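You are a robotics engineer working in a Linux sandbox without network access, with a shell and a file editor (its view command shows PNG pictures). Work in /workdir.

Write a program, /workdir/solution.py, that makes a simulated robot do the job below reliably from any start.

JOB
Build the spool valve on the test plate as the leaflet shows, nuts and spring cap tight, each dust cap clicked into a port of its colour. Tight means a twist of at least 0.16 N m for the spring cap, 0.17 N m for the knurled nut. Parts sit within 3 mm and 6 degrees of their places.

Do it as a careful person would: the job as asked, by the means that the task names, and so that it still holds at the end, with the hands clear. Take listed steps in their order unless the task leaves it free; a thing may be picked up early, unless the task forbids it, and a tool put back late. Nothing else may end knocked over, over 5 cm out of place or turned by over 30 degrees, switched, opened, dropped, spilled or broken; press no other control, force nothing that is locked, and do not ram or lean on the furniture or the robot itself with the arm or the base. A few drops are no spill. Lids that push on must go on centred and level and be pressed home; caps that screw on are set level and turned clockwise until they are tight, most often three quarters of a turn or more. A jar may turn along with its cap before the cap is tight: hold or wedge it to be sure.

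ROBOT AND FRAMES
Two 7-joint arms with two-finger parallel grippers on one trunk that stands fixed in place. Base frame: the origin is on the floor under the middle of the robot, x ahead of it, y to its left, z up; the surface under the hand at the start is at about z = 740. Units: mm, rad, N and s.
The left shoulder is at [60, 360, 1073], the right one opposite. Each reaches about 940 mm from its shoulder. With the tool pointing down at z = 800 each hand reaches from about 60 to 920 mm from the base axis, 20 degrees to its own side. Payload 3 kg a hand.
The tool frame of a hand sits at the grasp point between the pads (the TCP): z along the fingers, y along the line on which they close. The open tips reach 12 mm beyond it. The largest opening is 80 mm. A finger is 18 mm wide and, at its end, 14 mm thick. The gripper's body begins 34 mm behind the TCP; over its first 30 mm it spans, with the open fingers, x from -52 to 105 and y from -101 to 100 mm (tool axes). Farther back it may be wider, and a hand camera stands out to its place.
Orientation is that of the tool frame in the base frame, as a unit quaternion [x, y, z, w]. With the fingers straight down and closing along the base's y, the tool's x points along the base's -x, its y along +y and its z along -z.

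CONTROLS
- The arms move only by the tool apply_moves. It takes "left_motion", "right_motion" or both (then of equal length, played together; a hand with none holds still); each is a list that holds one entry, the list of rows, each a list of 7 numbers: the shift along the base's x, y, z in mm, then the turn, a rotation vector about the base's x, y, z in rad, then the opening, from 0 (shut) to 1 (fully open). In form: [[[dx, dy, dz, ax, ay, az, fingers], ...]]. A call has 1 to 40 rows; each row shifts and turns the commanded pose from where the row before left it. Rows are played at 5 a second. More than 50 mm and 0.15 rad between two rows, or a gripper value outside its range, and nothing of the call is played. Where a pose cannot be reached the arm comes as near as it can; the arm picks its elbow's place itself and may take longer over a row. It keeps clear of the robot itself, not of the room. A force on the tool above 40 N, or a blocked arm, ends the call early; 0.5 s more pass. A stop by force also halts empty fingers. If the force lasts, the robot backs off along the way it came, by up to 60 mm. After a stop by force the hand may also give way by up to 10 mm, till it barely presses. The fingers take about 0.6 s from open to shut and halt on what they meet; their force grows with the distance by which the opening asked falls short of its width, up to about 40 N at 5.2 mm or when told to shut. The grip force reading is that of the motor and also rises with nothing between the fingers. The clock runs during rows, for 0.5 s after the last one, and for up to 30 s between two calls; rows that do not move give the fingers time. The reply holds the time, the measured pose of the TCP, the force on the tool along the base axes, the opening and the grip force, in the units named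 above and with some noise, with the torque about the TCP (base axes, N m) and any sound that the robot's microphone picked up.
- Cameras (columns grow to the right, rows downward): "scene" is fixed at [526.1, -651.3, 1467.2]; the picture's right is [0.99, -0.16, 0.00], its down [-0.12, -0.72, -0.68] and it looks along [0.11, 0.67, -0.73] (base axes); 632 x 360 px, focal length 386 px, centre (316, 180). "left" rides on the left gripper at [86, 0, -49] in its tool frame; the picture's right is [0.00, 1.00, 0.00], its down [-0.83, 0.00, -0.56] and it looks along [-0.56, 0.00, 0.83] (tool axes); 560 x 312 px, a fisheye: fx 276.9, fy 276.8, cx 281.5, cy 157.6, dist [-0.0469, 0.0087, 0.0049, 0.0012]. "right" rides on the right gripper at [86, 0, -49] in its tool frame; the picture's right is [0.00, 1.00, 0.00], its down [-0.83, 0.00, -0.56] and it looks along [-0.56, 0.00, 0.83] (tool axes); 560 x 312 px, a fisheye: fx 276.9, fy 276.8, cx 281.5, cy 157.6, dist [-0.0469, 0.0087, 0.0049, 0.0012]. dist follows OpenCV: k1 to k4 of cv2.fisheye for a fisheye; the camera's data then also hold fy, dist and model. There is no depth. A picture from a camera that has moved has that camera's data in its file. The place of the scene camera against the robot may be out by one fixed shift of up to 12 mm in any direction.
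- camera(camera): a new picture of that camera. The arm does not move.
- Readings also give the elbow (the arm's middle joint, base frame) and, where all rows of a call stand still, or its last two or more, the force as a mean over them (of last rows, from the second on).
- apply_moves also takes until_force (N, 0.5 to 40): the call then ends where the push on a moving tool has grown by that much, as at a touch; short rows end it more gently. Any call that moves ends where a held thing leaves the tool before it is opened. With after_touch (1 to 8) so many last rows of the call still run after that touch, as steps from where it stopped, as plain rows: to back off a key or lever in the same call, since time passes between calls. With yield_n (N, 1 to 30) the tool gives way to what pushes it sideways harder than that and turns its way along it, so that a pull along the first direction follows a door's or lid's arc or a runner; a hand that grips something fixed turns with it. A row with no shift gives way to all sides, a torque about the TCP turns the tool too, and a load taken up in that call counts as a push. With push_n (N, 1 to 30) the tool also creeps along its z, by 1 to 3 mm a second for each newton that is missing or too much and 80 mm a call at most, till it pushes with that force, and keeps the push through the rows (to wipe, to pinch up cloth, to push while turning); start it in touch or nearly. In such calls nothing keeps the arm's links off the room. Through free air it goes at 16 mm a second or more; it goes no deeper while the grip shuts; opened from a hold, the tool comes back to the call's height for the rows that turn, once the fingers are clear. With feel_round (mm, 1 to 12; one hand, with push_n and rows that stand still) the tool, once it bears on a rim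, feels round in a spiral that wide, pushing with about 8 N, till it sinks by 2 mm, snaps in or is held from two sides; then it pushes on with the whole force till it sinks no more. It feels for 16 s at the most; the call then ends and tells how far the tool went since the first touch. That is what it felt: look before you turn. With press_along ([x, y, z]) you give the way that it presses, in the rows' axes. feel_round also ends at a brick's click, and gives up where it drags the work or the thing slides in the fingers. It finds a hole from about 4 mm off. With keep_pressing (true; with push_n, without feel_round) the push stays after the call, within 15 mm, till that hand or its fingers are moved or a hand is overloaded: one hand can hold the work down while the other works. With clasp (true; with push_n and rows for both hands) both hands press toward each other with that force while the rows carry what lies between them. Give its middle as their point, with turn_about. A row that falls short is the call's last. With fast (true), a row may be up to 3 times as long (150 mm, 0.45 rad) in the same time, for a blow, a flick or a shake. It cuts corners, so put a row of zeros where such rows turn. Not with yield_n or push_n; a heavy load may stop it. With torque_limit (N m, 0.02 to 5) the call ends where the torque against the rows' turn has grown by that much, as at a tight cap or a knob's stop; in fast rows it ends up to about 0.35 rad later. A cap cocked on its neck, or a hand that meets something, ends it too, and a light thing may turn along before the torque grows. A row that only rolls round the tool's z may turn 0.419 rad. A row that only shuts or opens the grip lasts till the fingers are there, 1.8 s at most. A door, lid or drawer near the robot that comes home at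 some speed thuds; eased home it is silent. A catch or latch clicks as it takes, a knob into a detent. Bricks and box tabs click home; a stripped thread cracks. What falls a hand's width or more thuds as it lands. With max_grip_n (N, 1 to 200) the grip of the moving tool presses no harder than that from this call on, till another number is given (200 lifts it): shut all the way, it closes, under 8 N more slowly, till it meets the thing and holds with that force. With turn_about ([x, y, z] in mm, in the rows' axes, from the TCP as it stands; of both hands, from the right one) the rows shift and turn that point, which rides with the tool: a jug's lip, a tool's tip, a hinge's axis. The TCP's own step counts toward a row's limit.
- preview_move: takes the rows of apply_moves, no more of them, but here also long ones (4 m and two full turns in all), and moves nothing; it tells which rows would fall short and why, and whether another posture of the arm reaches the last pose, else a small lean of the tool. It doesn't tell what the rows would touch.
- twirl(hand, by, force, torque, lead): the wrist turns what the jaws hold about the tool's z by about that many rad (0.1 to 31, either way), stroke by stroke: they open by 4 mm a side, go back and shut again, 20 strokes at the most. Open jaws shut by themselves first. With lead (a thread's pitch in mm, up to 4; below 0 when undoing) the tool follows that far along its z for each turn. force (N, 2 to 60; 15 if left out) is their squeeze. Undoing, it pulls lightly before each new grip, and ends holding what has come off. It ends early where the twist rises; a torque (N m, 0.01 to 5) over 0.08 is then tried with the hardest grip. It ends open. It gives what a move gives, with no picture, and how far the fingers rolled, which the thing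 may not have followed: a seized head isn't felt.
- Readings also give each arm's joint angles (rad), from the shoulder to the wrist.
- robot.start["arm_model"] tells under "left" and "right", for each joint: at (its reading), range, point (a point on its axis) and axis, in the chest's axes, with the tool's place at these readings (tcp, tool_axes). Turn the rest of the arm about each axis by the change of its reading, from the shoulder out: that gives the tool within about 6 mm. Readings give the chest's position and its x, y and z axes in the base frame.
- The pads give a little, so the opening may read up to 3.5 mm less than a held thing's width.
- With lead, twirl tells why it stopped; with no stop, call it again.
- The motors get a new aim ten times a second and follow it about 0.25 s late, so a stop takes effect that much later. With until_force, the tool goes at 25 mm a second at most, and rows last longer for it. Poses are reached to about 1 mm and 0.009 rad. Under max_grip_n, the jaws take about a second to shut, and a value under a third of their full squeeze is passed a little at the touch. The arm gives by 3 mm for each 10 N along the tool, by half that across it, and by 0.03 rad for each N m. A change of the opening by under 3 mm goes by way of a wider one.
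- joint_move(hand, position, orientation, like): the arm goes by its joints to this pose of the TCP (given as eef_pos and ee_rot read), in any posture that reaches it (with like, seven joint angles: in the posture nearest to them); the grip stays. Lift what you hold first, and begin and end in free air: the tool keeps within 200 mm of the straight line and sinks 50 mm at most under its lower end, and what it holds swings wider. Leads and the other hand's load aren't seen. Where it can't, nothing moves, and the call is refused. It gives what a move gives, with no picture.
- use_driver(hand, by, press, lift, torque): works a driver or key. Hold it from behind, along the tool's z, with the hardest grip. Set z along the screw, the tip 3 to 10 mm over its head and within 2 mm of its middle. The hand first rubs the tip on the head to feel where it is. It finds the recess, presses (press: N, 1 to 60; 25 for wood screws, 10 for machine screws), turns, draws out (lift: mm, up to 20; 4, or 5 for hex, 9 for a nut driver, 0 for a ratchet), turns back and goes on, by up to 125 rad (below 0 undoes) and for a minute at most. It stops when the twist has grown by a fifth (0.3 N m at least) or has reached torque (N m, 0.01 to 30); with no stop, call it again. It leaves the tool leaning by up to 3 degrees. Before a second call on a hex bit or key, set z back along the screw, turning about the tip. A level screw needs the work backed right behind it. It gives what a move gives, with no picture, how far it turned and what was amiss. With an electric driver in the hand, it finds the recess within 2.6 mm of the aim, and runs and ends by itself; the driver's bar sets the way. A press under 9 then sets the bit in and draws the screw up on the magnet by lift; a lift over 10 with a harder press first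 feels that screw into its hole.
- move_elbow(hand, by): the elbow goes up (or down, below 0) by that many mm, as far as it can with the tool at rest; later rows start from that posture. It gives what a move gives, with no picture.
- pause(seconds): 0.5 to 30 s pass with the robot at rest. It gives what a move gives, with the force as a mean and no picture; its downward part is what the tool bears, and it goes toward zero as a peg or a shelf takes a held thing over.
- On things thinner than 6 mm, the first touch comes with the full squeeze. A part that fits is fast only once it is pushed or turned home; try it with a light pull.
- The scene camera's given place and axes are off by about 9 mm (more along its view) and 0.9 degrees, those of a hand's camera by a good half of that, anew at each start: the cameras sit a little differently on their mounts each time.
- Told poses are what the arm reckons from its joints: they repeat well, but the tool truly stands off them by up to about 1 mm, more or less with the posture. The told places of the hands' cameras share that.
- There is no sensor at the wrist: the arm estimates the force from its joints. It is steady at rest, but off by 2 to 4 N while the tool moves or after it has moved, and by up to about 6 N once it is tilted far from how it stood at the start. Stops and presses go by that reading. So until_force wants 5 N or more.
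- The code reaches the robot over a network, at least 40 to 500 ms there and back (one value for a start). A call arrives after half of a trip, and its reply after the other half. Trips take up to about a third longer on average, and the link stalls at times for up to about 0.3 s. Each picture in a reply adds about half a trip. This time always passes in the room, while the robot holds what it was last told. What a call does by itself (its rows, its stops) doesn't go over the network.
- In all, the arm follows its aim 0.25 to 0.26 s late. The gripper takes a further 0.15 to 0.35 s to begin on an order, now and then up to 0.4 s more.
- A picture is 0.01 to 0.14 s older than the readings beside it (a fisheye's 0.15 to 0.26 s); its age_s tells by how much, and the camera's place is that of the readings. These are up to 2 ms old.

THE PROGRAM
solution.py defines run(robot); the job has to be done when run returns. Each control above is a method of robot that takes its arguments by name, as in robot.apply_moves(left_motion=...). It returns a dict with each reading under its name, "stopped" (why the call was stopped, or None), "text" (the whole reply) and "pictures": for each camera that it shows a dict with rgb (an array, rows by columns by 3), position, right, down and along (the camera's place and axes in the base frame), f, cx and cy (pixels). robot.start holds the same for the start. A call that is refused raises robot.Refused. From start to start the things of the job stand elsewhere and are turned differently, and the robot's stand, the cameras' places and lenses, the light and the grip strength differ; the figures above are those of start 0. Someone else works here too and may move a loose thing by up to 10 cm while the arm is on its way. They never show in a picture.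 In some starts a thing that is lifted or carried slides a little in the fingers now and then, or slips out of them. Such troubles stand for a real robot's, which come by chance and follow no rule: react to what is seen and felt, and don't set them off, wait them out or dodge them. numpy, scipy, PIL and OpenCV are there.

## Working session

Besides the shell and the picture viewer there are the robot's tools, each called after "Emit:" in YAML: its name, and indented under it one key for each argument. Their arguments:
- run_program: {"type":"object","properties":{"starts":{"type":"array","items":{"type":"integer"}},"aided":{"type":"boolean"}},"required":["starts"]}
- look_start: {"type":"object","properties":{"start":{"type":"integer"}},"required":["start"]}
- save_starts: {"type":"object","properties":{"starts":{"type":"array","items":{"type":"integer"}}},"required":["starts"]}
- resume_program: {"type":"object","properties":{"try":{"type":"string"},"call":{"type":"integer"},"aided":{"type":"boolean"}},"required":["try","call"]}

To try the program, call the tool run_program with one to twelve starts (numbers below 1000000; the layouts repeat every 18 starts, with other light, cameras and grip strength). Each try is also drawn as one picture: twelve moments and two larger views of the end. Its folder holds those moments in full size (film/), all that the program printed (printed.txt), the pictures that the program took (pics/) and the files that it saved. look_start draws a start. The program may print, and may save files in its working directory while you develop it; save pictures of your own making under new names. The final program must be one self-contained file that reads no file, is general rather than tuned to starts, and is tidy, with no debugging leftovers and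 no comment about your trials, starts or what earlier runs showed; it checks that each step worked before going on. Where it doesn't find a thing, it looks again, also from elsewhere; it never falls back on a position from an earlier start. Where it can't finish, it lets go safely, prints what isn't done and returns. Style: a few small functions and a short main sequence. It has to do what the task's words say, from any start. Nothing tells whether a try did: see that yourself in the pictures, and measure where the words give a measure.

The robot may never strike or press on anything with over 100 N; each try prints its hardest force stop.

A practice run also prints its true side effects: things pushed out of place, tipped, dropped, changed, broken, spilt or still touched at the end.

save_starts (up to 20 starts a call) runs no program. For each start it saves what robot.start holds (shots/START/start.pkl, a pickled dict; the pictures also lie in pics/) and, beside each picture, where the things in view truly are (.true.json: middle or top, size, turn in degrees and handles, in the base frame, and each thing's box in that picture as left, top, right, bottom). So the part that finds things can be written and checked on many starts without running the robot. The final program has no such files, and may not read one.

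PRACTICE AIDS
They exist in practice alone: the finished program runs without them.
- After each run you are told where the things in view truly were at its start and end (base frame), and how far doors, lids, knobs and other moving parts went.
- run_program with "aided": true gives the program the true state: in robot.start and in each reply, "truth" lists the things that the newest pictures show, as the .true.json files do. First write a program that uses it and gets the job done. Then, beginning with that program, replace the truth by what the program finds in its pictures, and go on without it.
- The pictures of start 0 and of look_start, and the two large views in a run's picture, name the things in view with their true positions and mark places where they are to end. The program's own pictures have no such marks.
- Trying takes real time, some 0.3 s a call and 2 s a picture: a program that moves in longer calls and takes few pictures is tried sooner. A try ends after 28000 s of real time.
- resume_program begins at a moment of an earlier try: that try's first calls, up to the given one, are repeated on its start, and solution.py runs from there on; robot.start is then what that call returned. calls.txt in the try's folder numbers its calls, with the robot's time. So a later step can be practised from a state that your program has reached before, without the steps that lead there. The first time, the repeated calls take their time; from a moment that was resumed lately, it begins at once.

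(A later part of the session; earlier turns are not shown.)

```bash
cd /workdir && cat src/b_vision.py
```

```text
# ---------------------------------------------------------------- vision

# Middle and spread of log brightness, log(red / green) and log(green / blue), against the table's.
COLOURS = {
    'slate': ([-0.55, -0.08, -0.17], [0.50, 0.05, 0.06]),
    'white': ([0.32, -0.04, -0.08], [0.28, 0.05, 0.05]), 'blue': ([-0.80, -0.42, -0.56], [0.90, 0.28, 0.28]),
    'brass': ([-0.25, 0.15, 0.30], [0.80, 0.08, 0.14]), 'bronze': ([-0.65, 0.21, 0.44], [0.70, 0.10, 0.15]),
    'black': ([-1.30, -0.06, -0.14], [0.55, 0.08, 0.10]), 'polished': ([-0.40, 0.02, 0.07], [0.45, 0.05, 0.05]),
    'wire': ([-0.40, -0.03, -0.07], [0.90, 0.05, 0.05]), 'matt': ([0.05, -0.06, -0.13], [0.50, 0.05, 0.06]),
    'red': ([-0.55, 0.85, -0.06], [0.80, 0.38, 0.20]), 'yellow': ([-0.25, 0.16, 0.92], [0.80, 0.14, 0.38]),
    'green': ([-0.50, -0.68, 0.33], [0.80, 0.38, 0.25]), 'table': ([0.00, 0.00, 0.00], [0.80, 0.04, 0.05]),
}


class View:
    """A picture of a hand's fisheye camera."""

    def __init__(self, picture, arm, opening):
        self.picture, self.arm, self.cache = picture, arm, {}
        self.fingers = Thing('fingers', arm.pos, arm.rot, fingers(opening))
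        log = np.log(cv2.GaussianBlur(picture['rgb'].astype(np.float32), (0, 0), 0.6) + 8)
        self.tones = np.dstack([log.mean(2), log[..., 0] - log[..., 1], log[..., 1] - log[..., 2]])
        self.size = np.array(log.shape[1::-1])
        self.lens = self.within(np.stack(np.meshgrid(*map(np.arange, self.size)), -1))
        self.mount(arm.mount)

    def mount(self, error):
        """Set the camera's place to the told one, corrected by a shift and a turn in its own axes."""
        u, _, v = np.linalg.svd(np.array([self.picture[k] for k in ('right', 'down', 'along')]).T)
        self.eye = self.picture['position'] + u @ v @ error[:3]
        self.axes = u @ v @ Rot.from_rotvec(error[3:]).as_matrix()

    def project(self, points):
        p = self.picture
        x, y, z = np.moveaxis(((points - self.eye) @ self.axes).astype(points.dtype), -1, 0)
        r = np.sqrt(x * x + y * y) + 1e-6
        angle = np.arctan2(r, z)
        k, a2 = [float(k) for k in p['dist']], angle * angle
        scale = angle * (1 + a2 * (k[0] + a2 * (k[1] + a2 * (k[2] + a2 * k[3])))) / r
        return np.stack([float(p['f']) * scale * x + float(p['cx']), float(p['fy']) * scale * y + float(p['cy'])], -1)

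    def within(self, pixels):
        return ((pixels > 3) & (pixels < self.size - 4)).all(-1) & (np.hypot(*(pixels - self.size / 2).T).T < 285)

    def likeness(self, colour):
        """How much each pixel is of that colour, from 0 to 1."""
        if colour == 'other':
            return 1 - self.likeness('table')
        if colour not in self.cache:
            middle, spread = np.float32(COLOURS[colour])
            alike = 1 / (1 + (((self.tones - self.arm.tone - middle) / spread) ** 2).sum(2) ** 3)
            if colour == 'wire':
                rough = cv2.GaussianBlur(np.hypot(*self.slopes(0.7))[..., 0], (0, 0), 2)
                alike *= np.minimum(1, rough / 0.08)
            self.cache[colour] = alike
        return self.cache[colour]

    def slopes(self, blur):
        smooth = cv2.GaussianBlur(self.tones, (0, 0), blur)
        return [cv2.Sobel(smooth, -1, *way, ksize=1, scale=blur) for way in ((1, 0), (0, 1))]

    def clear_of(self, things):
        """Which pixels show none of the things."""
        mask = np.zeros(self.tones.shape[:2], np.uint8)
        for thing in things:
            for s in thing.solids:
                cuts = int(s.half[1] // 30) + 1
                slab = skin(s._replace(half=s.half / [1, cuts, 1] + 1.5), max(6, s.half.max() / 6))
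                for y in (2 * np.arange(cuts) + 1 - cuts) * s.half[1] / cuts:
                    pixels = self.project(np.maximum(thing.world(slab + [0, y, 0]), [-np.inf, -np.inf, TABLE]))
                    cv2.fillConvexPoly(mask, cv2.convexHull(np.round(pixels).astype(np.int32)), 1)
        return cv2.dilate(mask, np.ones((5, 5))) == 0

    def free(self, known):
        """How much each pixel tells about things not yet known: little where it shows a known one."""
        return np.float32((self.lens & self.clear_of([self.fingers])) * np.maximum(self.clear_of(known), 0.15))


def sample(image, pixels):
    return cv2.remap(image, pixels.astype(np.float32), None, cv2.INTER_LINEAR)


def probes(kind):
    """Groups of points in and round a thing, each with a colour and how much it speaks for the thing there."""
    thing, colour = Thing(kind, [0, 0, 0]), KINDS[kind].colour
    r, top, main = thing.width / 2, thing.height, thing.solids[0]
    axis = np.outer([0.2, 0.4, 0.6, 0.8], UP * top)
    inner = np.vstack([main.mid + circle(5) * r * 0.6, main.mid + UP * main.half * [[0.6], [-0.6]]])
    outer = np.vstack([circle(4) * (r + 7) + UP * top * 0.9, circle(5) * (r + 7) + UP * top * 0.3])
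    if kind == 'plate':
        ports = [(circle(4) * 10.5 + [PORT_X, y, 0], name, 0.2) for name, y in PORTS]
        return ports + [(np.array([[x, y, 0] for x in (-90, -45, 25) for y in (-92, 0, 92)]), colour, 0.4)]
    if kind == 'leaflet':
        sheet = np.array([[0, y, z] for y in (-206, -195, -170, 170, 195, 206) for z in (4, 15, 45)])
        front = np.array([[-0.8 * d, y, -0.6 * d] for y in (-190, 0, 190) for d in (5, 15, 45)])
        end = np.array([[0, y, z] for y in (214, 225, 250) for z in (5, 20)])
        middle = np.array([[0, y, z] for y in (-120, -40, 40, 120) for z in (10, 40, 80)])
        return [(sheet, colour, -1.2), (middle, colour, -0.7), (front, colour, 0.7), (end, colour, 0.35), (end * [1, -1, 1], colour, 0.35)]
    if kind in ('holder', 'body'):
        flat = thing.solids[kind == 'body']
        sides = np.array([[x, y, 1] for x in (-1, 1) for y in (-1, -0.75, 0, 0.75, 1)])
        ends = [flat.half * [0, y, 1] + [0, y * d, 0] for y in (-1, 1) for d in (4, 12, 25)]
        inner = np.vstack([axis[1:], flat.mid + sides * (flat.half - [6, 4, 0])])
        outer = flat.mid + np.vstack([sides * (flat.half + [8, -7, 0]), ends])
    elif kind == 'cap':
        inner = np.vstack([circle(5) * 14, [0, 0, 0]]) + UP * top
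    elif kind == 'sleeve':
        inner = np.vstack([axis, circle(3) * 12.5 + UP * 82])
    elif kind == 'spool':
        return [(axis, colour, 0.5), (outer, colour, -0.4), (UP[None] * 100, 'green', 0.6)]
    groups = [(inner, colour, 1), (outer, colour, -0.7)]
    if kind in ('cap', 'spring'):
        groups += [(circle(8) * (r + 25) + UP * top / 2, 'other', -0.7)]
    return groups


def colour_score(groups, places, axes, views, masks):
    """How well the colours of the pictures suit the groups of probes at each of these poses."""
    score = 0
    for points, colour, weight in groups:
        points = np.float32(points @ axes.transpose(0, 2, 1) + places[:, None])
        alike, seen = (0, 0.12) if weight > 0 else (0.01, 0.01)
        for view, mask in zip(views, masks):
            pixels, trust = view.project(points), np.minimum(1, 300 / np.linalg.norm(places - view.eye, axis=1)) ** 2
            free = sample(mask, pixels)
            alike = alike + trust * (free ** 3 * sample(view.likeness(colour), pixels)).mean(1)
            seen = seen + trust * free.mean(1)
        score = score + weight * alike / seen
    return score


def showing(thing, views, others):
    """How much the pictures have the thing's colours where it should be in sight, from 0 to 1."""
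    alike, total = 0, 0.01
    for view, (points, colour, weight) in itertools.product(views, probes(thing.kind)):
        points = thing.world(points)
        points = points[view.within(view.project(points)) & ~hidden(points, view.eye, [view.fingers, *others])]
        if weight > 0 and len(points):
            alike += weight * sample(view.likeness(colour), view.project(points)[None]).mean()
            total += weight
    return alike / total


def edge_score(thing, views, others, blur):
    """A function that tells how well the pictures' edges suit the thing, after each of many small motions."""
    edges = []
    for view in views:
        points, ways = thing.outline(view.eye)
        pixels = view.project(points)
        across = (view.project(points + 0.1 * ways) - pixels)[:, ::-1] * [1, -1]
        seen = view.within(pixels) & ~hidden(points, view.eye, [view.fingers, *others])
        if seen.sum() > 8:
            across = across[seen] / (np.linalg.norm(across[seen], axis=1, keepdims=True) + 1e-9)
            edges.append((view, view.slopes(blur), points[seen] - thing.middle, np.float32(across)))

    def score(shifts, turns=np.eye(3)[None]):
        found = []
        for view, slopes, points, across in edges:
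            pixels = view.project(np.float32(points @ turns.transpose(0, 2, 1) + (thing.middle + shifts)[:, None]))
            dx, dy = (sample(image, pixels) for image in slopes)
            slope = np.linalg.norm(dx * across[:, :1] + dy * across[:, 1:], axis=2)
            found.append(slope / (slope + 0.15))
        return np.hstack(found).mean(1) if found else np.zeros(len(shifts))
    return score


def motions(shift=(0, 0, 0), turn=(0, 0, 0), axes=np.eye(3)):
    """Rows of shift and turn along these axes: the motions that a fit may try, each by about that much."""
    rows = np.zeros((6, 6))
    rows[:3, :3], rows[3:, 3:] = (axes * shift).T, (axes * np.radians(turn)).T
    return rows[rows.any(1)]


def fit(thing, views, moves, others=(), stay=0.004):
    """Move the thing till its edges lie on those of the pictures, at a cost for going far; gives it and the score."""
    others = [t for t in others if t.distance(thing.middle) < 300]
    count, spread, gone = len(moves), np.eye(len(moves)), 0
    sizes = np.linalg.norm(moves * np.repeat([1, max(thing.height, np.ptp(thing.skin(), axis=0).max()) / 2], 3), axis=1)
    for blur in (2, 1.2, 0.7):
        score, mean = edge_score(thing, views, others, blur), np.zeros(count)
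        for step in range(5):
            tries = np.vstack([mean, RNG.multivariate_normal(mean, spread, (40 if step else 80) * count)])
            motion = tries @ moves
            scores = score(motion[:, :3], Rot.from_rotvec(motion[:, 3:]).as_matrix())
            best = tries[np.argsort(stay * ((gone + tries) ** 2).sum(1) - scores)[:6 * count]]
            spread = 0.5 * np.cov(best.T) + 0.5 * (best - mean).T @ (best - mean) / len(best)
            mean = best[:3 * count].mean(0)
        shift, turn = (mean @ moves)[:3], Rot.from_rotvec((mean @ moves)[3:])
        thing = Thing(thing.kind, thing.middle + shift + turn.apply(thing.pos - thing.middle), turn * thing.rot)
        gone, spread = gone + mean, 2 * spread + np.diag(np.minimum(1, 0.3 * blur / sizes) ** 2)
    return thing, scores.max()


def sighting(thing, views, others, shift):
    """The thing as the pictures show it, within about that shift of where it is expected, or None."""
    seen, edges = fit(thing, views, motions(shift, [0, 0, 2 * turns_matter(thing)]), others)
    trace('   sighting', thing.kind, seen.pos - thing.pos, 'edges', edges, 'colour', showing(seen, views, others))  #dev
    return seen if edges + showing(seen, views, others) > 0.65 else None


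def rests(kind):
    """The ways a thing can rest, as its pitch and the height of its origin or, on its side, of its middle."""
    thing = Thing(kind, [0, 0, 0])
    fixed = {'plate': [(0, 25)], 'holder': [(0, 0)], 'leaflet': [(36, 1)]}
    overturned = [] if kind in ('sleeve', 'spring', 'spool') else [(180, thing.height)]
    leaning = [(pitch, thing.width / 2 + thing.height / 6) for pitch in (70, 110) if thing.height > 60]
    return fixed.get(kind, [(0, 0), (90, thing.width / 2)] + overturned + leaning)


def ground(places, known):
    """The height of what a thing would stand on at these places."""
    heights = np.full(len(places), TABLE)
    for thing in known:
        if thing.kind in ('plate', 'holder'):
            for s in thing.solids:
                over = (np.abs(thing.local(places) - s.mid)[:, :2] < s.half[:2] + (3 if s.round else 0)).all(1)
                heights = np.maximum(heights, over * thing.world(s.mid + s.half * UP)[2])
    return heights


def guesses(kind, rest, views, masks, known, area):
    """The few distinct poses in the area that suit the colours best, as (score, thing)."""
    (pitch, lift), groups = rest, probes(kind)
    middle = Thing(kind, [0, 0, 0]).middle
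    large, sideways = kind in ('plate', 'leaflet', 'holder'), 45 < pitch < 135

    def rate(spots):
        axes = turned(spots[:, 2], pitch).as_matrix()
        places = np.c_[spots[:, :2], ground(spots, known) + lift] - axes @ middle * sideways
        room = np.min([t.distance(places + axes @ middle) for t in known] + [np.full(len(spots), 99)], axis=0)
        return colour_score(groups, places, axes, views, masks) - (room < 5), places

    turn = 45 if kind == 'leaflet' else 360
    low, high = np.c_[area, [-turn, turn]]
    spots = RNG.uniform(low, high, (int(np.clip(np.prod((high - low)[:2]) / 40, 400, 15000)), 3))
    spots, found = spots[np.argsort(-rate(spots)[0])], []
    while len(found) < (6 if large else 4) and len(spots):
        best = spots[0]
        spots = spots[np.linalg.norm((spots - best)[:, :2], axis=1) > 30]
        for size in (30, 20, 12, 8, 5, 3, 1.5)[2 * (not large):]:
            steps = RNG.normal(0, size, (150, 3)) * [1, 1, 3 if sideways else 0.3 if large else 0.8]
            near = np.clip(np.vstack([best, best + steps]), low, high)
            scores, places = rate(near)
            best = near[scores.argmax()]
        found.append((scores.max(), Thing(kind, places[scores.argmax()], turned(best[2], pitch))))
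    return sorted(found, key=lambda pair: -pair[0])


def nearest_views(thing, views, count=5):
    views = [v for v in views if v.within(v.project(thing.middle))]
    return sorted(views, key=lambda v: np.linalg.norm(v.eye - thing.middle))[:count]


def around(point, radius):
    return point[:2] + np.array([[-radius], [radius]])


def swung(thing, angle):
    """The thing, turned about the vertical through its middle."""
    return Thing(thing.kind, thing.middle + turned(angle).apply(thing.pos - thing.middle), turned(angle) * thing.rot)


def find(kind, views, known, masks, area, headings=1):
    """Poses that the pictures suggest for a thing of this kind in the area, as (score, thing), the best first."""
    found = []
    for view in views:
        view.cache.clear()
    for rest in rests(kind):
        options, leaning = guesses(kind, rest, views, masks, known, area), rest[0] in (70, 110)
        if kind in ('plate', 'leaflet'):
            return [option for option in options if option[0] > 0.45]
        for colour, guess in options:
            if colour > max(0.2, 0.7 * options[0][0]):
                count = headings if turns_matter(guess) and guess is options[0][1] else 1
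                for start in [swung(guess, 360 * k / count) for k in range(count)]:
                    moves = motions([2, 2, 3 * leaning], [0, 5 * leaning, 7 * turns_matter(guess)], turned(start.yaw).as_matrix())
                    thing, edges = fit(start, nearest_views(guess, views), moves, known, 0)
                    fitted = colour_score(probes(kind), thing.pos[None], thing.axes[None], views, masks)[0]
                    found.append(((colour + fitted) / 4 + edges - 0.05 * leaning, thing))
                    detail('   option', kind, rest[0], thing.middle, round(thing.yaw), round((colour + fitted) / 4, 2), round(edges, 2))  #dev
        found.sort(key=lambda pair: -pair[0])
        if found and found[0][0] > 0.6:
            area = around(found[0][1].middle, 60)
    return [option for option in found if option[0] > 0.42]


def ring_pixel(view, centre):
    """Where the middle of the port's ring that lies near this point is in the picture, or None."""
    steps = np.arange(-70, 71) / 2
    grid = np.dstack([*np.meshgrid(steps, steps), np.zeros((141, 141))])
    tones = sample(view.tones, view.project(centre + grid)) - view.arm.tone - COLOURS['slate'][0]
    outside = np.float32(np.linalg.norm(grid[37:-37, 37:-37], axis=2) - 13.45)
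    match = cv2.matchTemplate(np.float32(np.hypot(tones[..., 1], tones[..., 2])), np.clip(-outside, -1, 1),
                              cv2.TM_CCOEFF_NORMED, mask=np.float32(np.abs(outside) < 3))
    match = np.nan_to_num(match, posinf=0)
    weights = np.maximum(match - match.max() + 0.04, 0)
    centre = centre + np.tensordot(weights, grid[33:-33, 33:-33], 2) / weights.sum()
    if match.max() > 0.85 and view.within(view.project(centre + 16 * circle(8))).all():
        return view.project(centre)
    return None
```

```bash
cd /workdir && cat src/c_arm.py src/d_cell.py
```

```text
# ---------------------------------------------------------------- arms

class Pose(namedtuple('Pose', 'pos yaw pitch')):
    """A pose of the TCP with the fingers closing level. At yaw 0 the camera is on the robot's side;
    a pitch above 0 lowers it."""

    @property
    def rot(self):
        return turned(self.yaw, 180 - self.pitch)

    def shifted(self, by):
        return self._replace(pos=self.pos + by)

    def at_height(self, z):
        return self.shifted(UP * (z - self.pos[2]))


def from_hand(hand, held):
    """Where a thing is that is given in the tool frame of a pose or an arm."""
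    return Thing(held.kind, hand.pos + hand.rot.apply(held.pos), hand.rot * held.rot)


def in_hand(hand, thing):
    return Thing(thing.kind, hand.rot.inv().apply(thing.pos - hand.pos), hand.rot.inv() * thing.rot)


def profile(corners, half_width):
    """Points on a surface that runs through these corners (x, z) and is that wide to either side."""
    line = np.vstack([np.linspace(a, b, int(np.hypot(*np.subtract(a, b)) // 8) + 2) for a, b in zip(corners, corners[1:])])
    return np.array([[x, y, z] for x, z in line for y in np.linspace(-half_width, half_width, half_width // 4 + 2)])


PALM = profile([(-31, -100), (-18, -34), (18, -34), (31, -100)], 101)
SIDE_BOX = profile([(-53, -85), (-53, -44), (-29, -44)], 16)
CAMERA = profile([(30, -95), (72, -76), (75, -57), (93, -47), (111, -70)], 13)
FLANGE = np.vstack([circle(32) * 45 - UP * z for z in (105, 125, 150)])
GRIPPER = np.vstack([PALM, SIDE_BOX, CAMERA, FLANGE])


@functools.cache
def hand_skin(opening):
    return np.vstack([GRIPPER] + [skin(s, 5) for s in fingers(opening)])


def wrap(angle, middle=0):
    return (angle - middle + 180) % 360 - 180 + middle


class Arm:
    """One arm, with its camera's calibration and the thing that it holds."""

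    def __init__(self, cell, name, side):
        self.cell, self.name, self.side = cell, name, side
        self.shoulder = np.array([60, 360 * side, 1073])
        self.home = Pose(np.array([400.0, 390 * side, 1060]), 0, 0)
        self.mount, self.tone, self.plate = np.zeros(6), None, None
        self.opening, self.held = 80, None

    def read(self, name):
        return np.array(self.cell.reading[f'{self.name}_{name}'], float)

    @property
    def pos(self):
        return self.read('eef_pos')

    @property
    def rot(self):
        return Rot.from_quat(self.read('ee_rot'))

    @property
    def pose(self):
        x, y, z = self.rot.as_matrix().T
        return Pose(self.pos, np.degrees(np.arctan2(-y[0], y[1])), np.degrees(np.arctan2(-x[2], -z[2])))

    def roll(self, pose):
        """How far the last joint stands from the middle of its range, which is 164 degrees either way."""
        x, y, _ = pose.pos - self.shoulder
        return wrap(pose.yaw - np.degrees(np.arctan2(y, x)) + 45 * self.side)

    def wrist(self, pose):
        along = pose.rot.apply(UP)
        flange = pose.pos - 207 * along
        back = np.cross(along, np.cross(self.shoulder - flange, along))
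        return flange + 88 * back / np.linalg.norm(back)

    def spare_reach(self, pose):
        return 712 - np.linalg.norm(self.wrist(pose) - self.shoulder)

    def within_reach(self, pose):
        inward = (self.shoulder - pose.pos) * [1, 1, 0]
        return pose.shifted(inward / np.linalg.norm(inward) * 1.1 * max(0, 25 - self.spare_reach(pose)))

    def effort(self, pose):
        """What speaks against working in this pose; infinite where the arm cannot."""
        spare = min(self.spare_reach(pose), self.spare_reach(pose.shifted(UP * 90)))
        roll, across = abs(self.roll(pose)), np.linalg.norm((pose.pos - self.home.pos * [1, -1, 1])[:2])
        if spare < 8 or roll > 156 or across < 270:
            return np.inf
        return (roll / 110) ** 4 + (roll / 150) ** 2 + max(0, 1 - spare / 50) + max(0, -self.side * pose.pos[1]) / 200

    def gaps(self, pose, opening, things, held=None):
        """How near the hand, the wrist and what the hand holds come to the table and to each of the things."""
        points = pose.pos + pose.rot.apply(np.vstack([hand_skin(opening)] + ([held.skin()] if held else [])))
        forearm = self.wrist(pose) + np.outer([0, 0.1, 0.2, 0.3], self.shoulder + 150 * UP - self.wrist(pose))
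        gaps = [points[:, 2].min() - TABLE + 1]
        for thing in things:
            close = points[np.linalg.norm(points - thing.middle, axis=1) < thing.extent + 40]
            gaps.append(min(thing.distance(close).min(initial=40), thing.distance(forearm).min() - 70))
        return np.array(gaps)

    def between(self, start, goal, count):
        """Poses on the straight way, with the yaw turning the way that the last joint can."""
        turn = wrap(goal.yaw - start.yaw, self.roll(goal) - self.roll(start))
        return [Pose(start.pos + (goal.pos - start.pos) * t, start.yaw + turn * t, start.pitch + (goal.pitch - start.pitch) * t)
                for t in np.arange(1, count + 1) / count]

    def rows(self, goals, step=48, at_least=1, angle=8):
        """Rows that lead from the measured pose through the goals."""
        rows, pose, rot = [], self.pose, self.rot
        for goal in goals:
            end = self.between(pose, goal, 1)[0]
            turn = np.hypot(end.yaw - pose.yaw, end.pitch - pose.pitch)
            count = int(np.ceil(max(np.linalg.norm(goal.pos - pose.pos) / step, turn / angle, at_least)))
            for after in self.between(pose, goal, count):
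                rows.append([*(after.pos - pose.pos), *(after.rot * rot.inv()).as_rotvec(), self.opening / 80])
                pose, rot = after, after.rot
        return rows

    def play(self, rows, **options):
        """Play the rows; gives why they were stopped, or None."""
        for first in range(0, len(rows), 40):
            motion = {f'{self.name}_motion': [np.array(rows[first:first + 40], float).tolist()]}
            if self.cell.call('apply_moves', **motion, **options)['stopped']:
                break
        return self.cell.reading['stopped']

    def move(self, *goals, step=48):
        stopped = self.play(self.rows(goals, step))
        if stopped or np.linalg.norm(self.pos - goals[-1].pos) > 12:
            raise Trouble(f'the {self.name} arm did not get to {goals[-1].pos.round()}: {stopped}')

    def settle(self, goal):
        for _ in range(4):
            if np.linalg.norm((self.pos - goal.pos) * [1, 1, 0.5]) > 0.35 or abs(wrap(self.pose.yaw - goal.yaw)) > 0.3:
                self.move(goal, step=15)

    def travel(self, goal):
        """Go across to the goal clear of everything: high up with an empty hand, low and gently with a part."""
        start, things, route = self.pose, self.cell.things, []
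        way = [start] + self.between(start, goal, len(self.rows([goal.at_height(start.pos[2])], 19 if self.held else 45)))
        z = start.pos[2] if self.held else max(880, min(start.pos[2], goal.pos[2]))
        for pose, ahead in zip(way, way[1:] + [goal]):
            while min(self.gaps(p.at_height(z), round(self.opening), things, self.held).min() for p in (pose, ahead)) < 22:
                z += 8
                if z > 1150:
                    raise Trouble(f'there is no free way for the {self.name} arm')
            route.append(pose.at_height(z if self.held else max(z, pose.pos[2])))
        self.move(*route, goal, step=22 if self.held else 48)

    def park(self):
        """Go home, and there take up the posture with the elbow on top, from which it drifts during work."""
        if np.linalg.norm(self.pos - self.home.pos) > 30:
            self.travel(self.home)
        if abs(self.read('joint angles')[2]) > 0.1:
            self.cell.call('joint_move', hand=self.name, position=self.home.pos.tolist(),
                           orientation=self.home.rot.as_quat().tolist(), like=[-0.1, -0.62, 0, 2.7, 0, 1.07, -0.1])

    def descend(self, depth, force, step=2.0):
        """Go straight down, at most that far; gives whether something was in the way."""
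        count = max(1, int(np.ceil(depth / step)))
        return bool(self.play([[0, 0, -depth / count, 0, 0, 0, self.opening / 80]] * count, until_force=force))

    def rise(self, height):
        self.move(self.pose.shifted(UP * 12), step=6)
        self.move(self.pose.shifted(UP * (height - 12)), step=15 if self.held else 30)

    def holding(self):
        """Whether the fingers stand as far apart as the held thing is wide."""
        return abs(self.read('grip_width') - self.held.width + 0.7) < 3

    def grip(self, opening, force=200):
        self.opening = opening
        self.play([[0] * 6 + [opening / 80]], max_grip_n=force)

    def look(self):
        self.cell.call('pause', seconds=0.5)
        picture = self.cell.robot.camera(camera=self.name)
        self.cell.record(self, picture)  #dev
        return View(picture['pictures'][self.name], self, self.read('grip_width'))

    def aim(self, target, yaw, pitch, distance):
        """The pose in which the camera sees the target in the middle of its picture."""
        pose = Pose(target, yaw, pitch)
        return pose.shifted(-pose.rot.apply(np.array([86, 0, -49]) + np.array([-0.563, 0, 0.827]) * distance))


# ---------------------------------------------------------------- what stands where

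PARTS = ['body', 'sleeve', 'red', 'green', 'yellow', 'yellow', 'cap', 'spool', 'nut', 'nut', 'seat', 'spring']

# Areas to search, as two corners: in the base frame for the plate, and from the plate for the rest.
WITHIN_REACH = np.array([[400, -400], [900, 400]])
BENCH, BEHIND = np.array([[-370, -580], [260, 580]]), np.array([[60, -400], [400, 400]])


class Cell:
    """The robot and what is known of the things before it."""

    def __init__(self, robot):
        self.robot, self.reading = robot, robot.start
        self.arms = [Arm(self, 'left', 1), Arm(self, 'right', -1)]
        self.fixed, self.loose = [], []
        self.clicks, self.failures = 0, 0

    @property
    def things(self):
        return self.fixed + self.loose

    @property
    def plate(self):
        return self.fixed[0]

    @property
    def missing(self):
        known = Counter(thing.kind for thing in self.things + [arm.held for arm in self.arms] if thing)
        return list((Counter(['leaflet', 'holder'] + PARTS) - known).elements())

    def call(self, control, **arguments):
        try:
            self.reading = getattr(self.robot, control)(**arguments)
        except self.robot.Refused as refusal:
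            raise Trouble(f'{control} was refused: {refusal}') from refusal
        self.clicks += bool(re.search('heard:.*(snap|click)', self.reading['text']))
        self.logcall(control, arguments)  #dev
        return self.reading

    def move_both(self, *goals):
        count = max(len(arm.rows([goal])) for arm, goal in zip(self.arms, goals))
        self.call('apply_moves', **{f'{arm.name}_motion': [np.array(arm.rows([goal], at_least=count)).tolist()]
                                    for arm, goal in zip(self.arms, goals)})

    def use(self, arm):
        """Clear the other arm out of this arm's way; this one goes home first if its elbow has drifted far."""
        for each in sorted(self.arms, key=lambda each: each is arm):
            if each is not arm or abs(each.read('joint angles')[2]) > 0.6:
                each.park()


def overview(cell, shift=0):
    """Pictures of the whole table from high above it."""
    views = []
    for arm in cell.arms:
        arm.move(arm.pose.shifted(UP * max(0, 1010 - arm.pos[2])))
    stations = [((450, 340, 0, -10), (450, -110, 0, -10)), ((690, 340, -15, -8), (690, -110, 0, -8)),
                ((690, 110, 0, -8), (690, -370, 15, -8)), ((450, 110, 0, -10), (450, -370, 0, -10)),
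                ((735, 330, -75, -5), (735, -360, 75, -5))]
    for pair in stations:
        cell.move_both(*[Pose(np.array([x - shift, y - shift * 0.3, 990]), yaw + shift * 0.3, pitch) for x, y, yaw, pitch in pair])
        views += [arm.look() for arm in cell.arms]
    cell.move_both(*[arm.home for arm in cell.arms])
    cell.use(None)
    return views


def table_tone(views):
    grid = np.dstack(np.meshgrid(np.arange(380, 800, 10), np.arange(-450, 420, 10))).reshape(1, -1, 2)
    grid = np.insert(np.float32(grid), 2, TABLE, axis=2)
    return np.median(np.vstack([sample(v.tones, v.project(grid))[v.within(v.project(grid))] for v in views]), axis=0)


def calibrate(arm, plate, views):
    """Work out how the camera sits on the hand, and where this arm has the plate, from the ports' rings."""
    cell, rings = arm.cell, np.array([[PORT_X, y, 0] for _, y in PORTS])
    cell.use(arm)
    for yaw, pitch, distance in ((0, -24, 200), (0, 12, 240), (50, 0, 220), (-45, 0, 220), (-95, -5, 220)):
        arm.travel(arm.within_reach(arm.aim(plate.world([-55, 0, 0]), plate.yaw + yaw * arm.side, pitch, distance)))
        views.append(arm.look())
    own = [v for v in views if v.arm is arm]

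    def posed(x):
        arm.mount = x[:6] * np.repeat([1, 0.01], 3)
        arm.plate = Thing('plate', x[6:9], turned(x[9]))
        for view in own:
            view.mount(arm.mount)
        return arm.plate

    def errors(x):
        centres = posed(x).world(rings)
        misses = [(view.project(centres[k]) - pixel) * np.linalg.norm(centres[k] - view.eye) / 250 for view, k, pixel in seen]
        return np.concatenate(misses + [x[:6] * np.repeat([0.1, 0.5], 3)])

    x = np.r_[np.zeros(6), plate.pos, plate.yaw]
    for _ in range(2):
        seen = [(v, k, ring_pixel(v, centre)) for k, centre in enumerate(posed(x).world(rings)) for v in own]
        seen = [sighting for sighting in seen if sighting[2] is not None]
        if len(seen) < 10:
            raise Trouble(f'the {arm.name} camera does not see the ports')
        solved = least_squares(errors, x, loss='soft_l1', f_scale=0.4)
        x = solved.x
        trace('calibrated', arm.name, len(seen), x, solved.fun[:-6].std())  #dev
    posed(x)


def views_of(cell, point):
    """Pictures of a place from close by and from several sides."""
    arm, views = min(cell.arms, key=lambda arm: np.linalg.norm(arm.shoulder - point)), []
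    outward = np.degrees(np.arctan2(*(point - arm.shoulder)[1::-1]))
    cell.use(arm)
    for turn in (60, -40, -140):
        poses = [arm.within_reach(arm.aim(point, outward + turn * arm.side, 0, far)) for far in (160, 200, 250, 300)]
        poses = [pose for pose in poses if arm.gaps(pose, 80, cell.things).min() > 25]
        if poses:
            arm.travel(poses[0])
            views.append(arm.look())
    return views


def free_masks(views, known, on_plate):
    """The views' masks for a search. Where a part may have fallen on the plate, only its fittings are left out."""
    known = [thing for thing in known if thing.kind != 'walls']
    if on_plate:
        fittings = known[0].solids[1:] + [cylinder(13.5, -1, 0, PORT_X, y) for _, y in PORTS]
        known = [Thing('plate', known[0].pos, known[0].rot, fittings)] + known[1:]
    return [view.free(known) for view in views]


def examine(cell, part):
    """Tell from close by how a loose part rests, if it is there at all."""
    views = views_of(cell, part.middle)
    cell.loose.remove(part)
    found = find(part.kind, views, cell.things, free_masks(views, cell.things, True), around(part.middle, 45), 8)
    if found:
        cell.loose.append(found[0][1])
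        cell.compare('examined', found[0][1], 'score', found[0][0], 'next', [(round(s, 2), round(t.axes[2, 2], 1), round(t.yaw)) for s, t in found[1:] if (t.rot * found[0][1].rot.inv()).magnitude() > 0.3][:2])  #dev
    else: trace('examined nothing', part.kind, part.middle)  #dev


def locate_missing(cell, views, earlier=None):
    """Find what is missing in these pictures. Parts get a close look unless they plainly stand as expected."""
    doubtful = []
    for kind in cell.missing:
        area = cell.plate.pos[:2] + (BEHIND if kind == 'leaflet' else BENCH)
        found = find(kind, views, cell.things, free_masks(views, cell.things, earlier is not None), area)
        if found:
            score, thing = found[0]
            (cell.loose if kind in PARTS else cell.fixed).append(thing)
            plain = all(rival.upright for near, rival in found if near > score - 0.06)
            moved = earlier is not None and all(np.linalg.norm(old.pos - thing.pos) > 6 for old in earlier)
            doubtful += [thing] * (kind in PARTS and (moved or not plain))
            cell.compare('found', thing, score, plain, moved)  #dev
    for part in doubtful:
        examine(cell, part)


def survey(cell):
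    """Find the plate, calibrate both cameras on it, and find everything else."""
    views = []
    for shift in (0, 60):
        views += overview(cell, shift)
        for arm in cell.arms:
            arm.tone = table_tone([v for v in views if v.arm is arm])
        found = find('plate', views, [], free_masks(views, [], False), WITHIN_REACH)
        if found:
            break
    else:
        raise Trouble('the plate is not to be seen')
    cell.fixed = [found[0][1]]
    for arm in cell.arms:
        calibrate(arm, cell.plate, views)
    place, rot = np.mean([arm.plate.pos for arm in cell.arms], axis=0), cell.arms[0].plate.rot
    cell.fixed = [Thing('plate', place, rot), Thing('walls', place, rot)]
    locate_missing(cell, views)


def take_stock(cell):
    """While something is missing, look over the table again, and then from elsewhere, and find all parts anew."""
    earlier, views = list(cell.loose), []
    for shift in (0, 60):
        if cell.missing:
            cell.use(None)
            views += overview(cell, shift)
            cell.loose.clear()
            locate_missing(cell, views, earlier)
```

```bash
cd /workdir && cat src/e_plan.py src/f_handle.py
```

```text
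# ---------------------------------------------------------------- planning

# Where each part ends on the plate; the heights of its foot as it meets what takes it, and as it comes to rest.
Step = namedtuple('Step', 'kind place meets lands')
STEPS = [Step('body', (0, 0, 0), 20, 0), Step('nut', (0, -STUD_Y, 10), 20, 17), Step('nut', (0, STUD_Y, 10), 20, 17),
         Step('sleeve', (0, 0, 0), 78, 2), Step('spool', (0, 0, 0), 88, 0), Step('seat', (0, 0, 93.5), 100, 93.5),
         Step('spring', (0, 0, 105), 112, 105), Step('cap', (0, 0, 68.5), 131, 74)]
STEPS += [Step(colour, (PORT_X, y, -9), 0, -8) for colour, y in PORTS]
COLOURED, THREADED = ('red', 'yellow', 'green'), ('nut', 'cap')
STROKE = 23

Move = namedtuple('Move', 'cost arm part grasp goal release', defaults=(None, None))


def placed(step, plate):
    return Thing(step.kind, plate.world(step.place), plate.rot)


def opening_for(part):
    return round(part.width) + 9


def grasps(part):
    """Ways to hold the part, each as a cost and the poses that give that hold."""
    axis, main, grip = part.axes[:, 2], part.solids[0], KINDS[part.kind].grip
    ways = [np.cross(UP, axis)] if main.round else [way for way in part.axes.T[:2] if abs(way[2]) < 0.3]
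    yaws = [[np.degrees(np.arctan2(-x, y)) + turn] for x, y, _ in ways for turn in (0, 180)]
    if abs(axis[2]) > 0.995:
        yaws = [np.arange(0, 360, 7.5)] if main.round else yaws
        pitches = (0, 15, 25, 33, -15, -28, -45) if part.upright else (0, -50, 35)
        points = {pitch: part.middle + UP * (grip - part.height / 2) for pitch in pitches}
    else:
        over = UP * max(0, 14.5 - part.width / 2)
        points = {pitch: part.world(main.mid) + over for pitch in (0, 25, -25)}
        points[-50] = part.world(UP * min(grip, 55)) + over
    for group, pitch, aside in itertools.product(yaws, points, (0, 3, -3) if part.width < 21 else (0,)):
        lift = 12 * np.cos(np.radians(pitch)) + 9 * abs(np.sin(np.radians(pitch))) - 12
        yield (abs(pitch) / 30 + abs(aside) / 4 + 2 * bool(pitch and part.kind not in COLOURED),
               [Pose(points[pitch] + turned(yaw).apply([aside, 0, lift]), yaw, pitch) for yaw in group])


def release_pose(held, goal, yaw):
    """The pose at this yaw in which the held thing is where the goal is."""
    (x, _, z), (goal_x, _, goal_z) = held.axes[:, 2], turned(-yaw).apply(goal.axes[:, 2])
    pose = Pose(goal.pos, yaw, wrap(180 + np.degrees(np.arctan2(x, z) - np.arctan2(goal_x, goal_z))))
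    return pose.shifted(-pose.rot.apply(held.pos))


def best_pose(arm, poses, opening, things, inside=()):
    """The pose that is easiest for the arm and has most room, as (cost, pose). The things inside may be close."""
    best = np.inf, None
    for effort, pose in sorted(((arm.effort(pose), pose) for pose in poses), key=lambda pair: pair[0]):
        if effort >= best[0]:
            break
        gaps = arm.gaps(pose, opening, [*inside, *things])
        if gaps.min() > 1.2:
            cost = effort + np.sum(np.maximum(0, 8 / gaps[1 + len(inside):] - 0.3))
            best = (cost, pose) if cost < best[0] else best
    return best


def holds(cell, part, things, level=False):
    """The moves, so far without a goal, by which an arm can take the part; after failures, other ones get a turn."""
    moves = []
    for (extra, poses), arm in itertools.product(grasps(part), cell.arms):
        if not level or (part.upright and poses[0].pitch == 0):
            cost, grasp = best_pose(arm, poses, opening_for(part), without(things, part), [part])
            if grasp:
                moves.append(Move(cost + extra + RNG.uniform(0, cell.failures), arm, part, grasp))
    return sorted(moves, key=lambda move: move.cost)


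def complete(moves, goal, things, yaws=None):
    """The best of these moves to bring the part to the goal, or None."""
    best = None
    for move in moves:
        if best and move.cost >= best.cost:
            break
        held = in_hand(move.grasp, move.part)
        if not goal.upright or not goal.solids[0].round:
            turns = goal.yaw + move.grasp.yaw - move.part.yaw + np.array([0, 180])
        else:
            turns = np.arange(0, 360, 15) if yaws is None else yaws
        poses = [release_pose(held, goal, yaw) for yaw in turns]
        cost, pose = best_pose(move.arm, [p.shifted(UP * 4) for p in poses if -52 < p.pitch < 46],
                               opening_for(move.part), without(things, move.part))
        if pose and not (best and best.cost <= move.cost + cost):
            best = move._replace(cost=move.cost + cost, goal=goal, release=pose.shifted(UP * -4))
    return best


def plan_step(cell, step, parts, things):
    """The best move that brings one of these parts straight to the step's place, or None."""
    moves = [move for part in parts if part.kind == step.kind and (part.upright or part.lying)
             for move in holds(cell, part, things, level=step.kind in THREADED)]
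    goal = placed(step, cell.plate)
    yaws = nut_pose(step, cell.plate).yaw + np.array([0, 10, 20]) if step.kind == 'nut' else None
    return complete(sorted(moves, key=lambda move: move.cost), goal, things, yaws)


def nut_pose(step, plate):
    """The middle of the hand's strokes on a nut: the hand stands out from the body."""
    return Pose(plate.world(step.place) + UP * KINDS['nut'].grip, plate.yaw + np.sign(step.place[1]) * 90, 0)


def in_the_way(cell, step, part):
    """Whether a loose part lies on the plate, or where the hand swings during this step."""
    middle = nut_pose(step, cell.plate)
    swing = [middle._replace(yaw=middle.yaw + turn) for turn in range(-STROKE, STROKE + 1, 7) if step.kind == 'nut']
    return (ground(part.skin(), [cell.plate]).max() > TABLE + 20
            or any(cell.arms[0].gaps(pose, 36, [part])[1] < 7 for pose in swing))


def free_spots(plate, things, room):
    """Places on the table with room all round, those before the plate first."""
    spots = plate.world([[x, y, -25] for x in range(-330, 30, 30) for y in range(-420, 421, 30) if np.hypot(x, y) > 195])
    spots = spots[(spots[:, 0] > 390) & (np.abs(spots[:, 1]) < 400)]
    gaps = np.min([thing.distance(spots + UP * 10) for thing in things], axis=0)
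    costs = np.linalg.norm(spots - plate.world([-200, 0, 0]), axis=1) + 5 * np.maximum(0, room + 60 - gaps)
    return [spots[k] for k in np.argsort(costs) if gaps[k] > room]


def plan_aside(cell, moves, step):
    """A move to a free place: upright and ready for the step if that can be, else lying handy to be stood up."""
    part = moves[0].part
    things = without(cell.things, part)
    later = things + [placed(s, cell.plate) for s in STEPS[:STEPS.index(step)]]
    spots = free_spots(cell.plate, things, 35 + part.extent * (1 if part.kind == 'body' else 0.3))
    for spot in spots[:25]:
        move = complete(moves, Thing(part.kind, spot, cell.plate.rot), things)
        if move and plan_step(cell, step, [move.goal], later):
            return move
    for spot, yaw in itertools.product(spots[:12], (135, -135, 180)):
        rot = turned(yaw, 90)
        goal = Thing(part.kind, spot + UP * part.width / 2 - rot.apply(UP * part.height / 2), rot)
        move = complete(moves, goal, things)
        if move and (plan_step(cell, step, [goal], later)
                     or complete(holds(cell, goal, things), Thing(part.kind, spot, turned(yaw)), things)):
            return move
    return None


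def plan_room(cell, part, step):
    """A move that puts the part, or a neighbour that is in the way, where it is easier to take."""
    things = cell.things
    neighbours = sorted(without(cell.loose, part), key=lambda other: other.distance(part.middle))
    for other in [part] + neighbours[:4]:
        things = without(things, other)
        if holds(cell, part, things):
            moves = holds(cell, other, cell.things)
            move = moves and plan_aside(cell, moves, step if other is part else last_step(other.kind))
            if move:
                return move
            break
    raise Trouble(f'there is no way to take the {part.kind}')


def last_step(kind):
    return [step for step in STEPS if step.kind == kind][-1]


def awkward_part(cell, steps):
    """The first part that will be in the way, or cannot go straight to its place in its turn; and its step."""
    parts, built = list(cell.loose), []
    for step in steps:
        move = plan_step(cell, step, parts, cell.fixed + built + parts)
        for part in parts:
            if not (move and part is move.part) and in_the_way(cell, step, part):
                return part, step if part.kind == step.kind else last_step(part.kind)
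        if move:
            parts.remove(move.part)
        elif any(part.kind == step.kind for part in parts):
            return next(part for part in parts if part.kind == step.kind), step
        built.append(placed(step, cell.plate))
    return None


# ---------------------------------------------------------------- taking and setting down

def follow(grasp, before, after):
    """The grasp, moved along with the part."""
    turn = wrap(after.yaw - before.yaw)
    return Pose(after.middle + turned(turn).apply(grasp.pos - before.middle), grasp.yaw + turn, grasp.pitch)


def pick(cell, move):
    """Look at the part from close by, take it and lift it."""
    arm, part, others = move.arm, move.part, without(cell.things, move.part)
    cell.use(arm)
    arm.grip(opening_for(part))
    arm.travel(move.grasp.shifted(UP * 80))
    views = [arm.look()]
    expected = Thing(part.kind, part.pos + UP * (arm.plate.pos[2] - 25 - TABLE), part.rot)
    seen = sighting(expected, views, others, [2, 2, 0])
    if not seen:
        cell.loose.remove(part)
        raise Trouble(f'the {part.kind} is not where it was')
    cell.compare('above', seen)  #dev
    over = follow(move.grasp, part, seen).shifted(UP * 40)
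    arm.move(over)
    arm.settle(over)
    if arm.descend(40, 7, step=4):
        cell.loose.remove(part)
        arm.rise(80)
        raise Trouble(f'the fingers met something at the {part.kind}')
    views.append(arm.look())
    seen, _ = fit(seen, views, motions([0.7, 0.7, 0.5], [0, 0, 2 * turns_matter(seen)]), others)
    cell.compare('close', seen)  #dev
    arm.settle(follow(move.grasp, part, seen))
    arm.grip(0)
    cell.loose.remove(part)
    arm.held = in_hand(arm, seen)
    trace('shut', arm.held.pos, arm.read('grip_width'), arm.read('finger_force'))  #dev
    if not arm.holding():
        raise Trouble(f'the fingers did not shut on the {part.kind}')
    arm.rise(30)


def check_hold(arm, view):
    """See that the part is still in the fingers, and how far it has slid down or aside in them."""
    part, axes = from_hand(arm, arm.held), arm.rot.as_matrix()
    if not arm.holding():
        raise Trouble(f'the {part.kind} has slipped')
    shifts = np.array([axes[:, 1] * y - UP * drop for y in np.linspace(-1.5, 1.5, 7) for drop in np.linspace(0, 12, 25)])
    slide = shifts[np.argmax(edge_score(part, [view], [], 1)(shifts) + 0.015 * shifts[:, 2])] * UP
    part = Thing(part.kind, part.pos + slide * (slide[2] < -1.2), part.rot)
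    part, edges = fit(part, [view], motions([0, 0.5, 0], [0, 0, 0.3 * (part.kind == 'body')], axes))
    arm.held = in_hand(arm, part)
    arm.cell.compare('hold', part, 'slide', slide[2], 'held', arm.held.pos, 'edges', edges, 'colour', showing(part, [view], []))  #dev


def hover(arm, goal, yaw, height):
    """Bring the held part exactly over the goal."""
    for _ in range(4):
        now = from_hand(arm, arm.held)
        miss = goal.pos + UP * height - now.pos
        turn = 0 if goal.solids[0].round else wrap(2 * (goal.yaw - now.yaw)) / 2
        if np.linalg.norm(miss * [1, 1, 0.3]) < 0.4 and abs(turn) < 0.2:
            break
        pose = release_pose(arm.held, goal, arm.pose.yaw + turn if turn else yaw)
        arm.move(pose.shifted(UP * height), step=20)


def let_go(arm):
    arm.grip(opening_for(arm.held))
    arm.cell.call('pause', seconds=0.5)
    arm.held = None


def put_aside(cell, move):
    """Carry the held part to a free place on the table and set it down."""
    arm, goal = move.arm, move.goal
    arm.travel(move.release.shifted(UP * 35))
    check_hold(arm, arm.look())
    hover(arm, goal, move.release.yaw, 8)
    arm.descend(14, 6, step=1.2)
    part = from_hand(arm, arm.held)
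    let_go(arm)
    cell.loose.append(Thing(part.kind, [*part.pos[:2], goal.pos[2]], goal.rot))
    arm.rise(60)
    if not move.part.upright:
        examine(cell, cell.loose[-1])


def aim_at(cell, arm, step, view):
    """Where the step's place is as this picture shows it."""
    on_plate = step.kind == 'body' or any(step.place[:2])
    mark = arm.plate if on_plate else placed(STEPS[0], arm.plate)
    others = [t for t in cell.things if t.kind != mark.kind] + [from_hand(arm, arm.held)]
    seen, edges = fit(mark, [view], motions([0.8, 0.8, 0], [0, 0, 0.3 * on_plate]), others)
    trace('mark', mark.kind, seen.pos - mark.pos, seen.yaw - mark.yaw, edges)  #dev
    return placed(step, seen)


def lower_into(arm, step, goal):
    """Lower the held part till it rests in its place; where it bears too early, feel for the way in."""
    def too_high():
        return from_hand(arm, arm.held).pos[2] - goal.pos[2] - (step.lands - step.place[2])

    play, enclosed = min(3, (step.meets - step.lands) / 2), False
    for force in (8, 8, 15, 15):
        arm.descend(too_high() + 4, force)
        trace('foot', too_high())  #dev
        if not arm.holding():
            raise Trouble(f'the {step.kind} has slipped')
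        if too_high() < play + 4 * enclosed:
            return
        enclosed = bool(arm.play([[0] * 7] * 3, push_n=8, feel_round=3, press_along=[0, 0, -1]))
    raise Trouble(f'the {step.kind} does not go in')


def insert(cell, move, step):
    """Carry the held part to its place on the plate and put it in; gives that place."""
    arm, clear = move.arm, step.meets - step.place[2] + 6
    arm.travel(move.release.shifted(UP * max(clear + 14, cell.plate.pos[2] + 110 - move.release.pos[2])))
    view = arm.look()
    check_hold(arm, view)
    goal = aim_at(cell, arm, step, view)
    hover(arm, goal, move.release.yaw, clear)
    lower_into(arm, step, goal)
    return goal


# ---------------------------------------------------------------- making fast

def screw_nut(arm, step, goal):
    """Run the nut down its stud in short strokes, as the body leaves no room for more, till it is tight."""
    middle = nut_pose(step, arm.plate)._replace(pos=goal.pos + UP * KINDS['nut'].grip)
    first, last = np.clip([STROKE, -STROKE], -172 - arm.roll(middle), 172 - arm.roll(middle))
    half, loose = np.radians(first - last) / 2, opening_for(goal) / 80
    stroke = [[0] * 7] + [[0] * 5 + [-half, 0]] * 2 + [[0] * 6 + [loose]] + [[0] * 5 + [half, loose]] * 2
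    twist = min(0.33, 0.0095 * float(arm.read('finger_force')))
    arm.play([[0] * 5 + [np.radians(wrap(middle.yaw + last - arm.pose.yaw)) / 6, 0]] * 6)
    let_go(arm)
    if QUICK: return  #dev
    for turns in (7, 1, 1, 1):
        arm.grip(opening_for(goal), force=20)
        for _ in range(int(np.ceil(turns * np.pi / half / 6))):
            arm.settle(middle._replace(yaw=middle.yaw + first))
            arm.play(stroke * 6)
        arm.play([[0] * 5 + [-0.03, loose]] * 3)
        arm.grip(0)
        stopped = arm.play([[0] * 5 + [-0.03, 0]] * int(half / 0.015 - 3), torque_limit=twist)
        arm.grip(opening_for(goal))
        if stopped and 'torque' in stopped:
            return
    raise Trouble('the nut does not get tight')


def screw_cap(arm):
    for _ in range(4):
        text = arm.cell.call('twirl', hand=arm.name, by=12, force=15, lead=1.5, torque=0.3)['text']
        arm.opening, arm.held = float(arm.read('grip_width')), None
        if 'torque asked' in text:
            return
    raise Trouble('the spring cap does not get tight')


def press_home(arm, clicks):
    """Push the dust cap down till there has been one more click than that."""
    for force in (20, 30):
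        arm.descend(6, force, step=1)
        if arm.cell.clicks > clicks:
            return let_go(arm)
    raise Trouble(f'the {arm.held.kind} dust cap does not click in')


def in_place(cell, step, views):
    """Whether the pictures show the step's part at its place."""
    goal = placed(step, views[0].arm.plate)
    seen = sighting(goal, views, without(cell.things, cell.fixed[-1]), [0, 0, 2])
    if QUICK and step.kind == 'nut': return True  #dev
    return seen and -5 < seen.pos[2] - goal.pos[2] < 3.5


def confirm(cell, arm, step):
    """Count the part as built in, if it is seen at its place from where the hand is or else from all round."""
    part = placed(step, cell.plate)
    cell.fixed.append(part)
    if not in_place(cell, step, [arm.look()]) and not in_place(cell, step, views_of(cell, part.middle)):
        cell.fixed.remove(part)
        raise Trouble(f'the {step.kind} does not sit in its place')
    cell.compare('placed', part)  #dev
```

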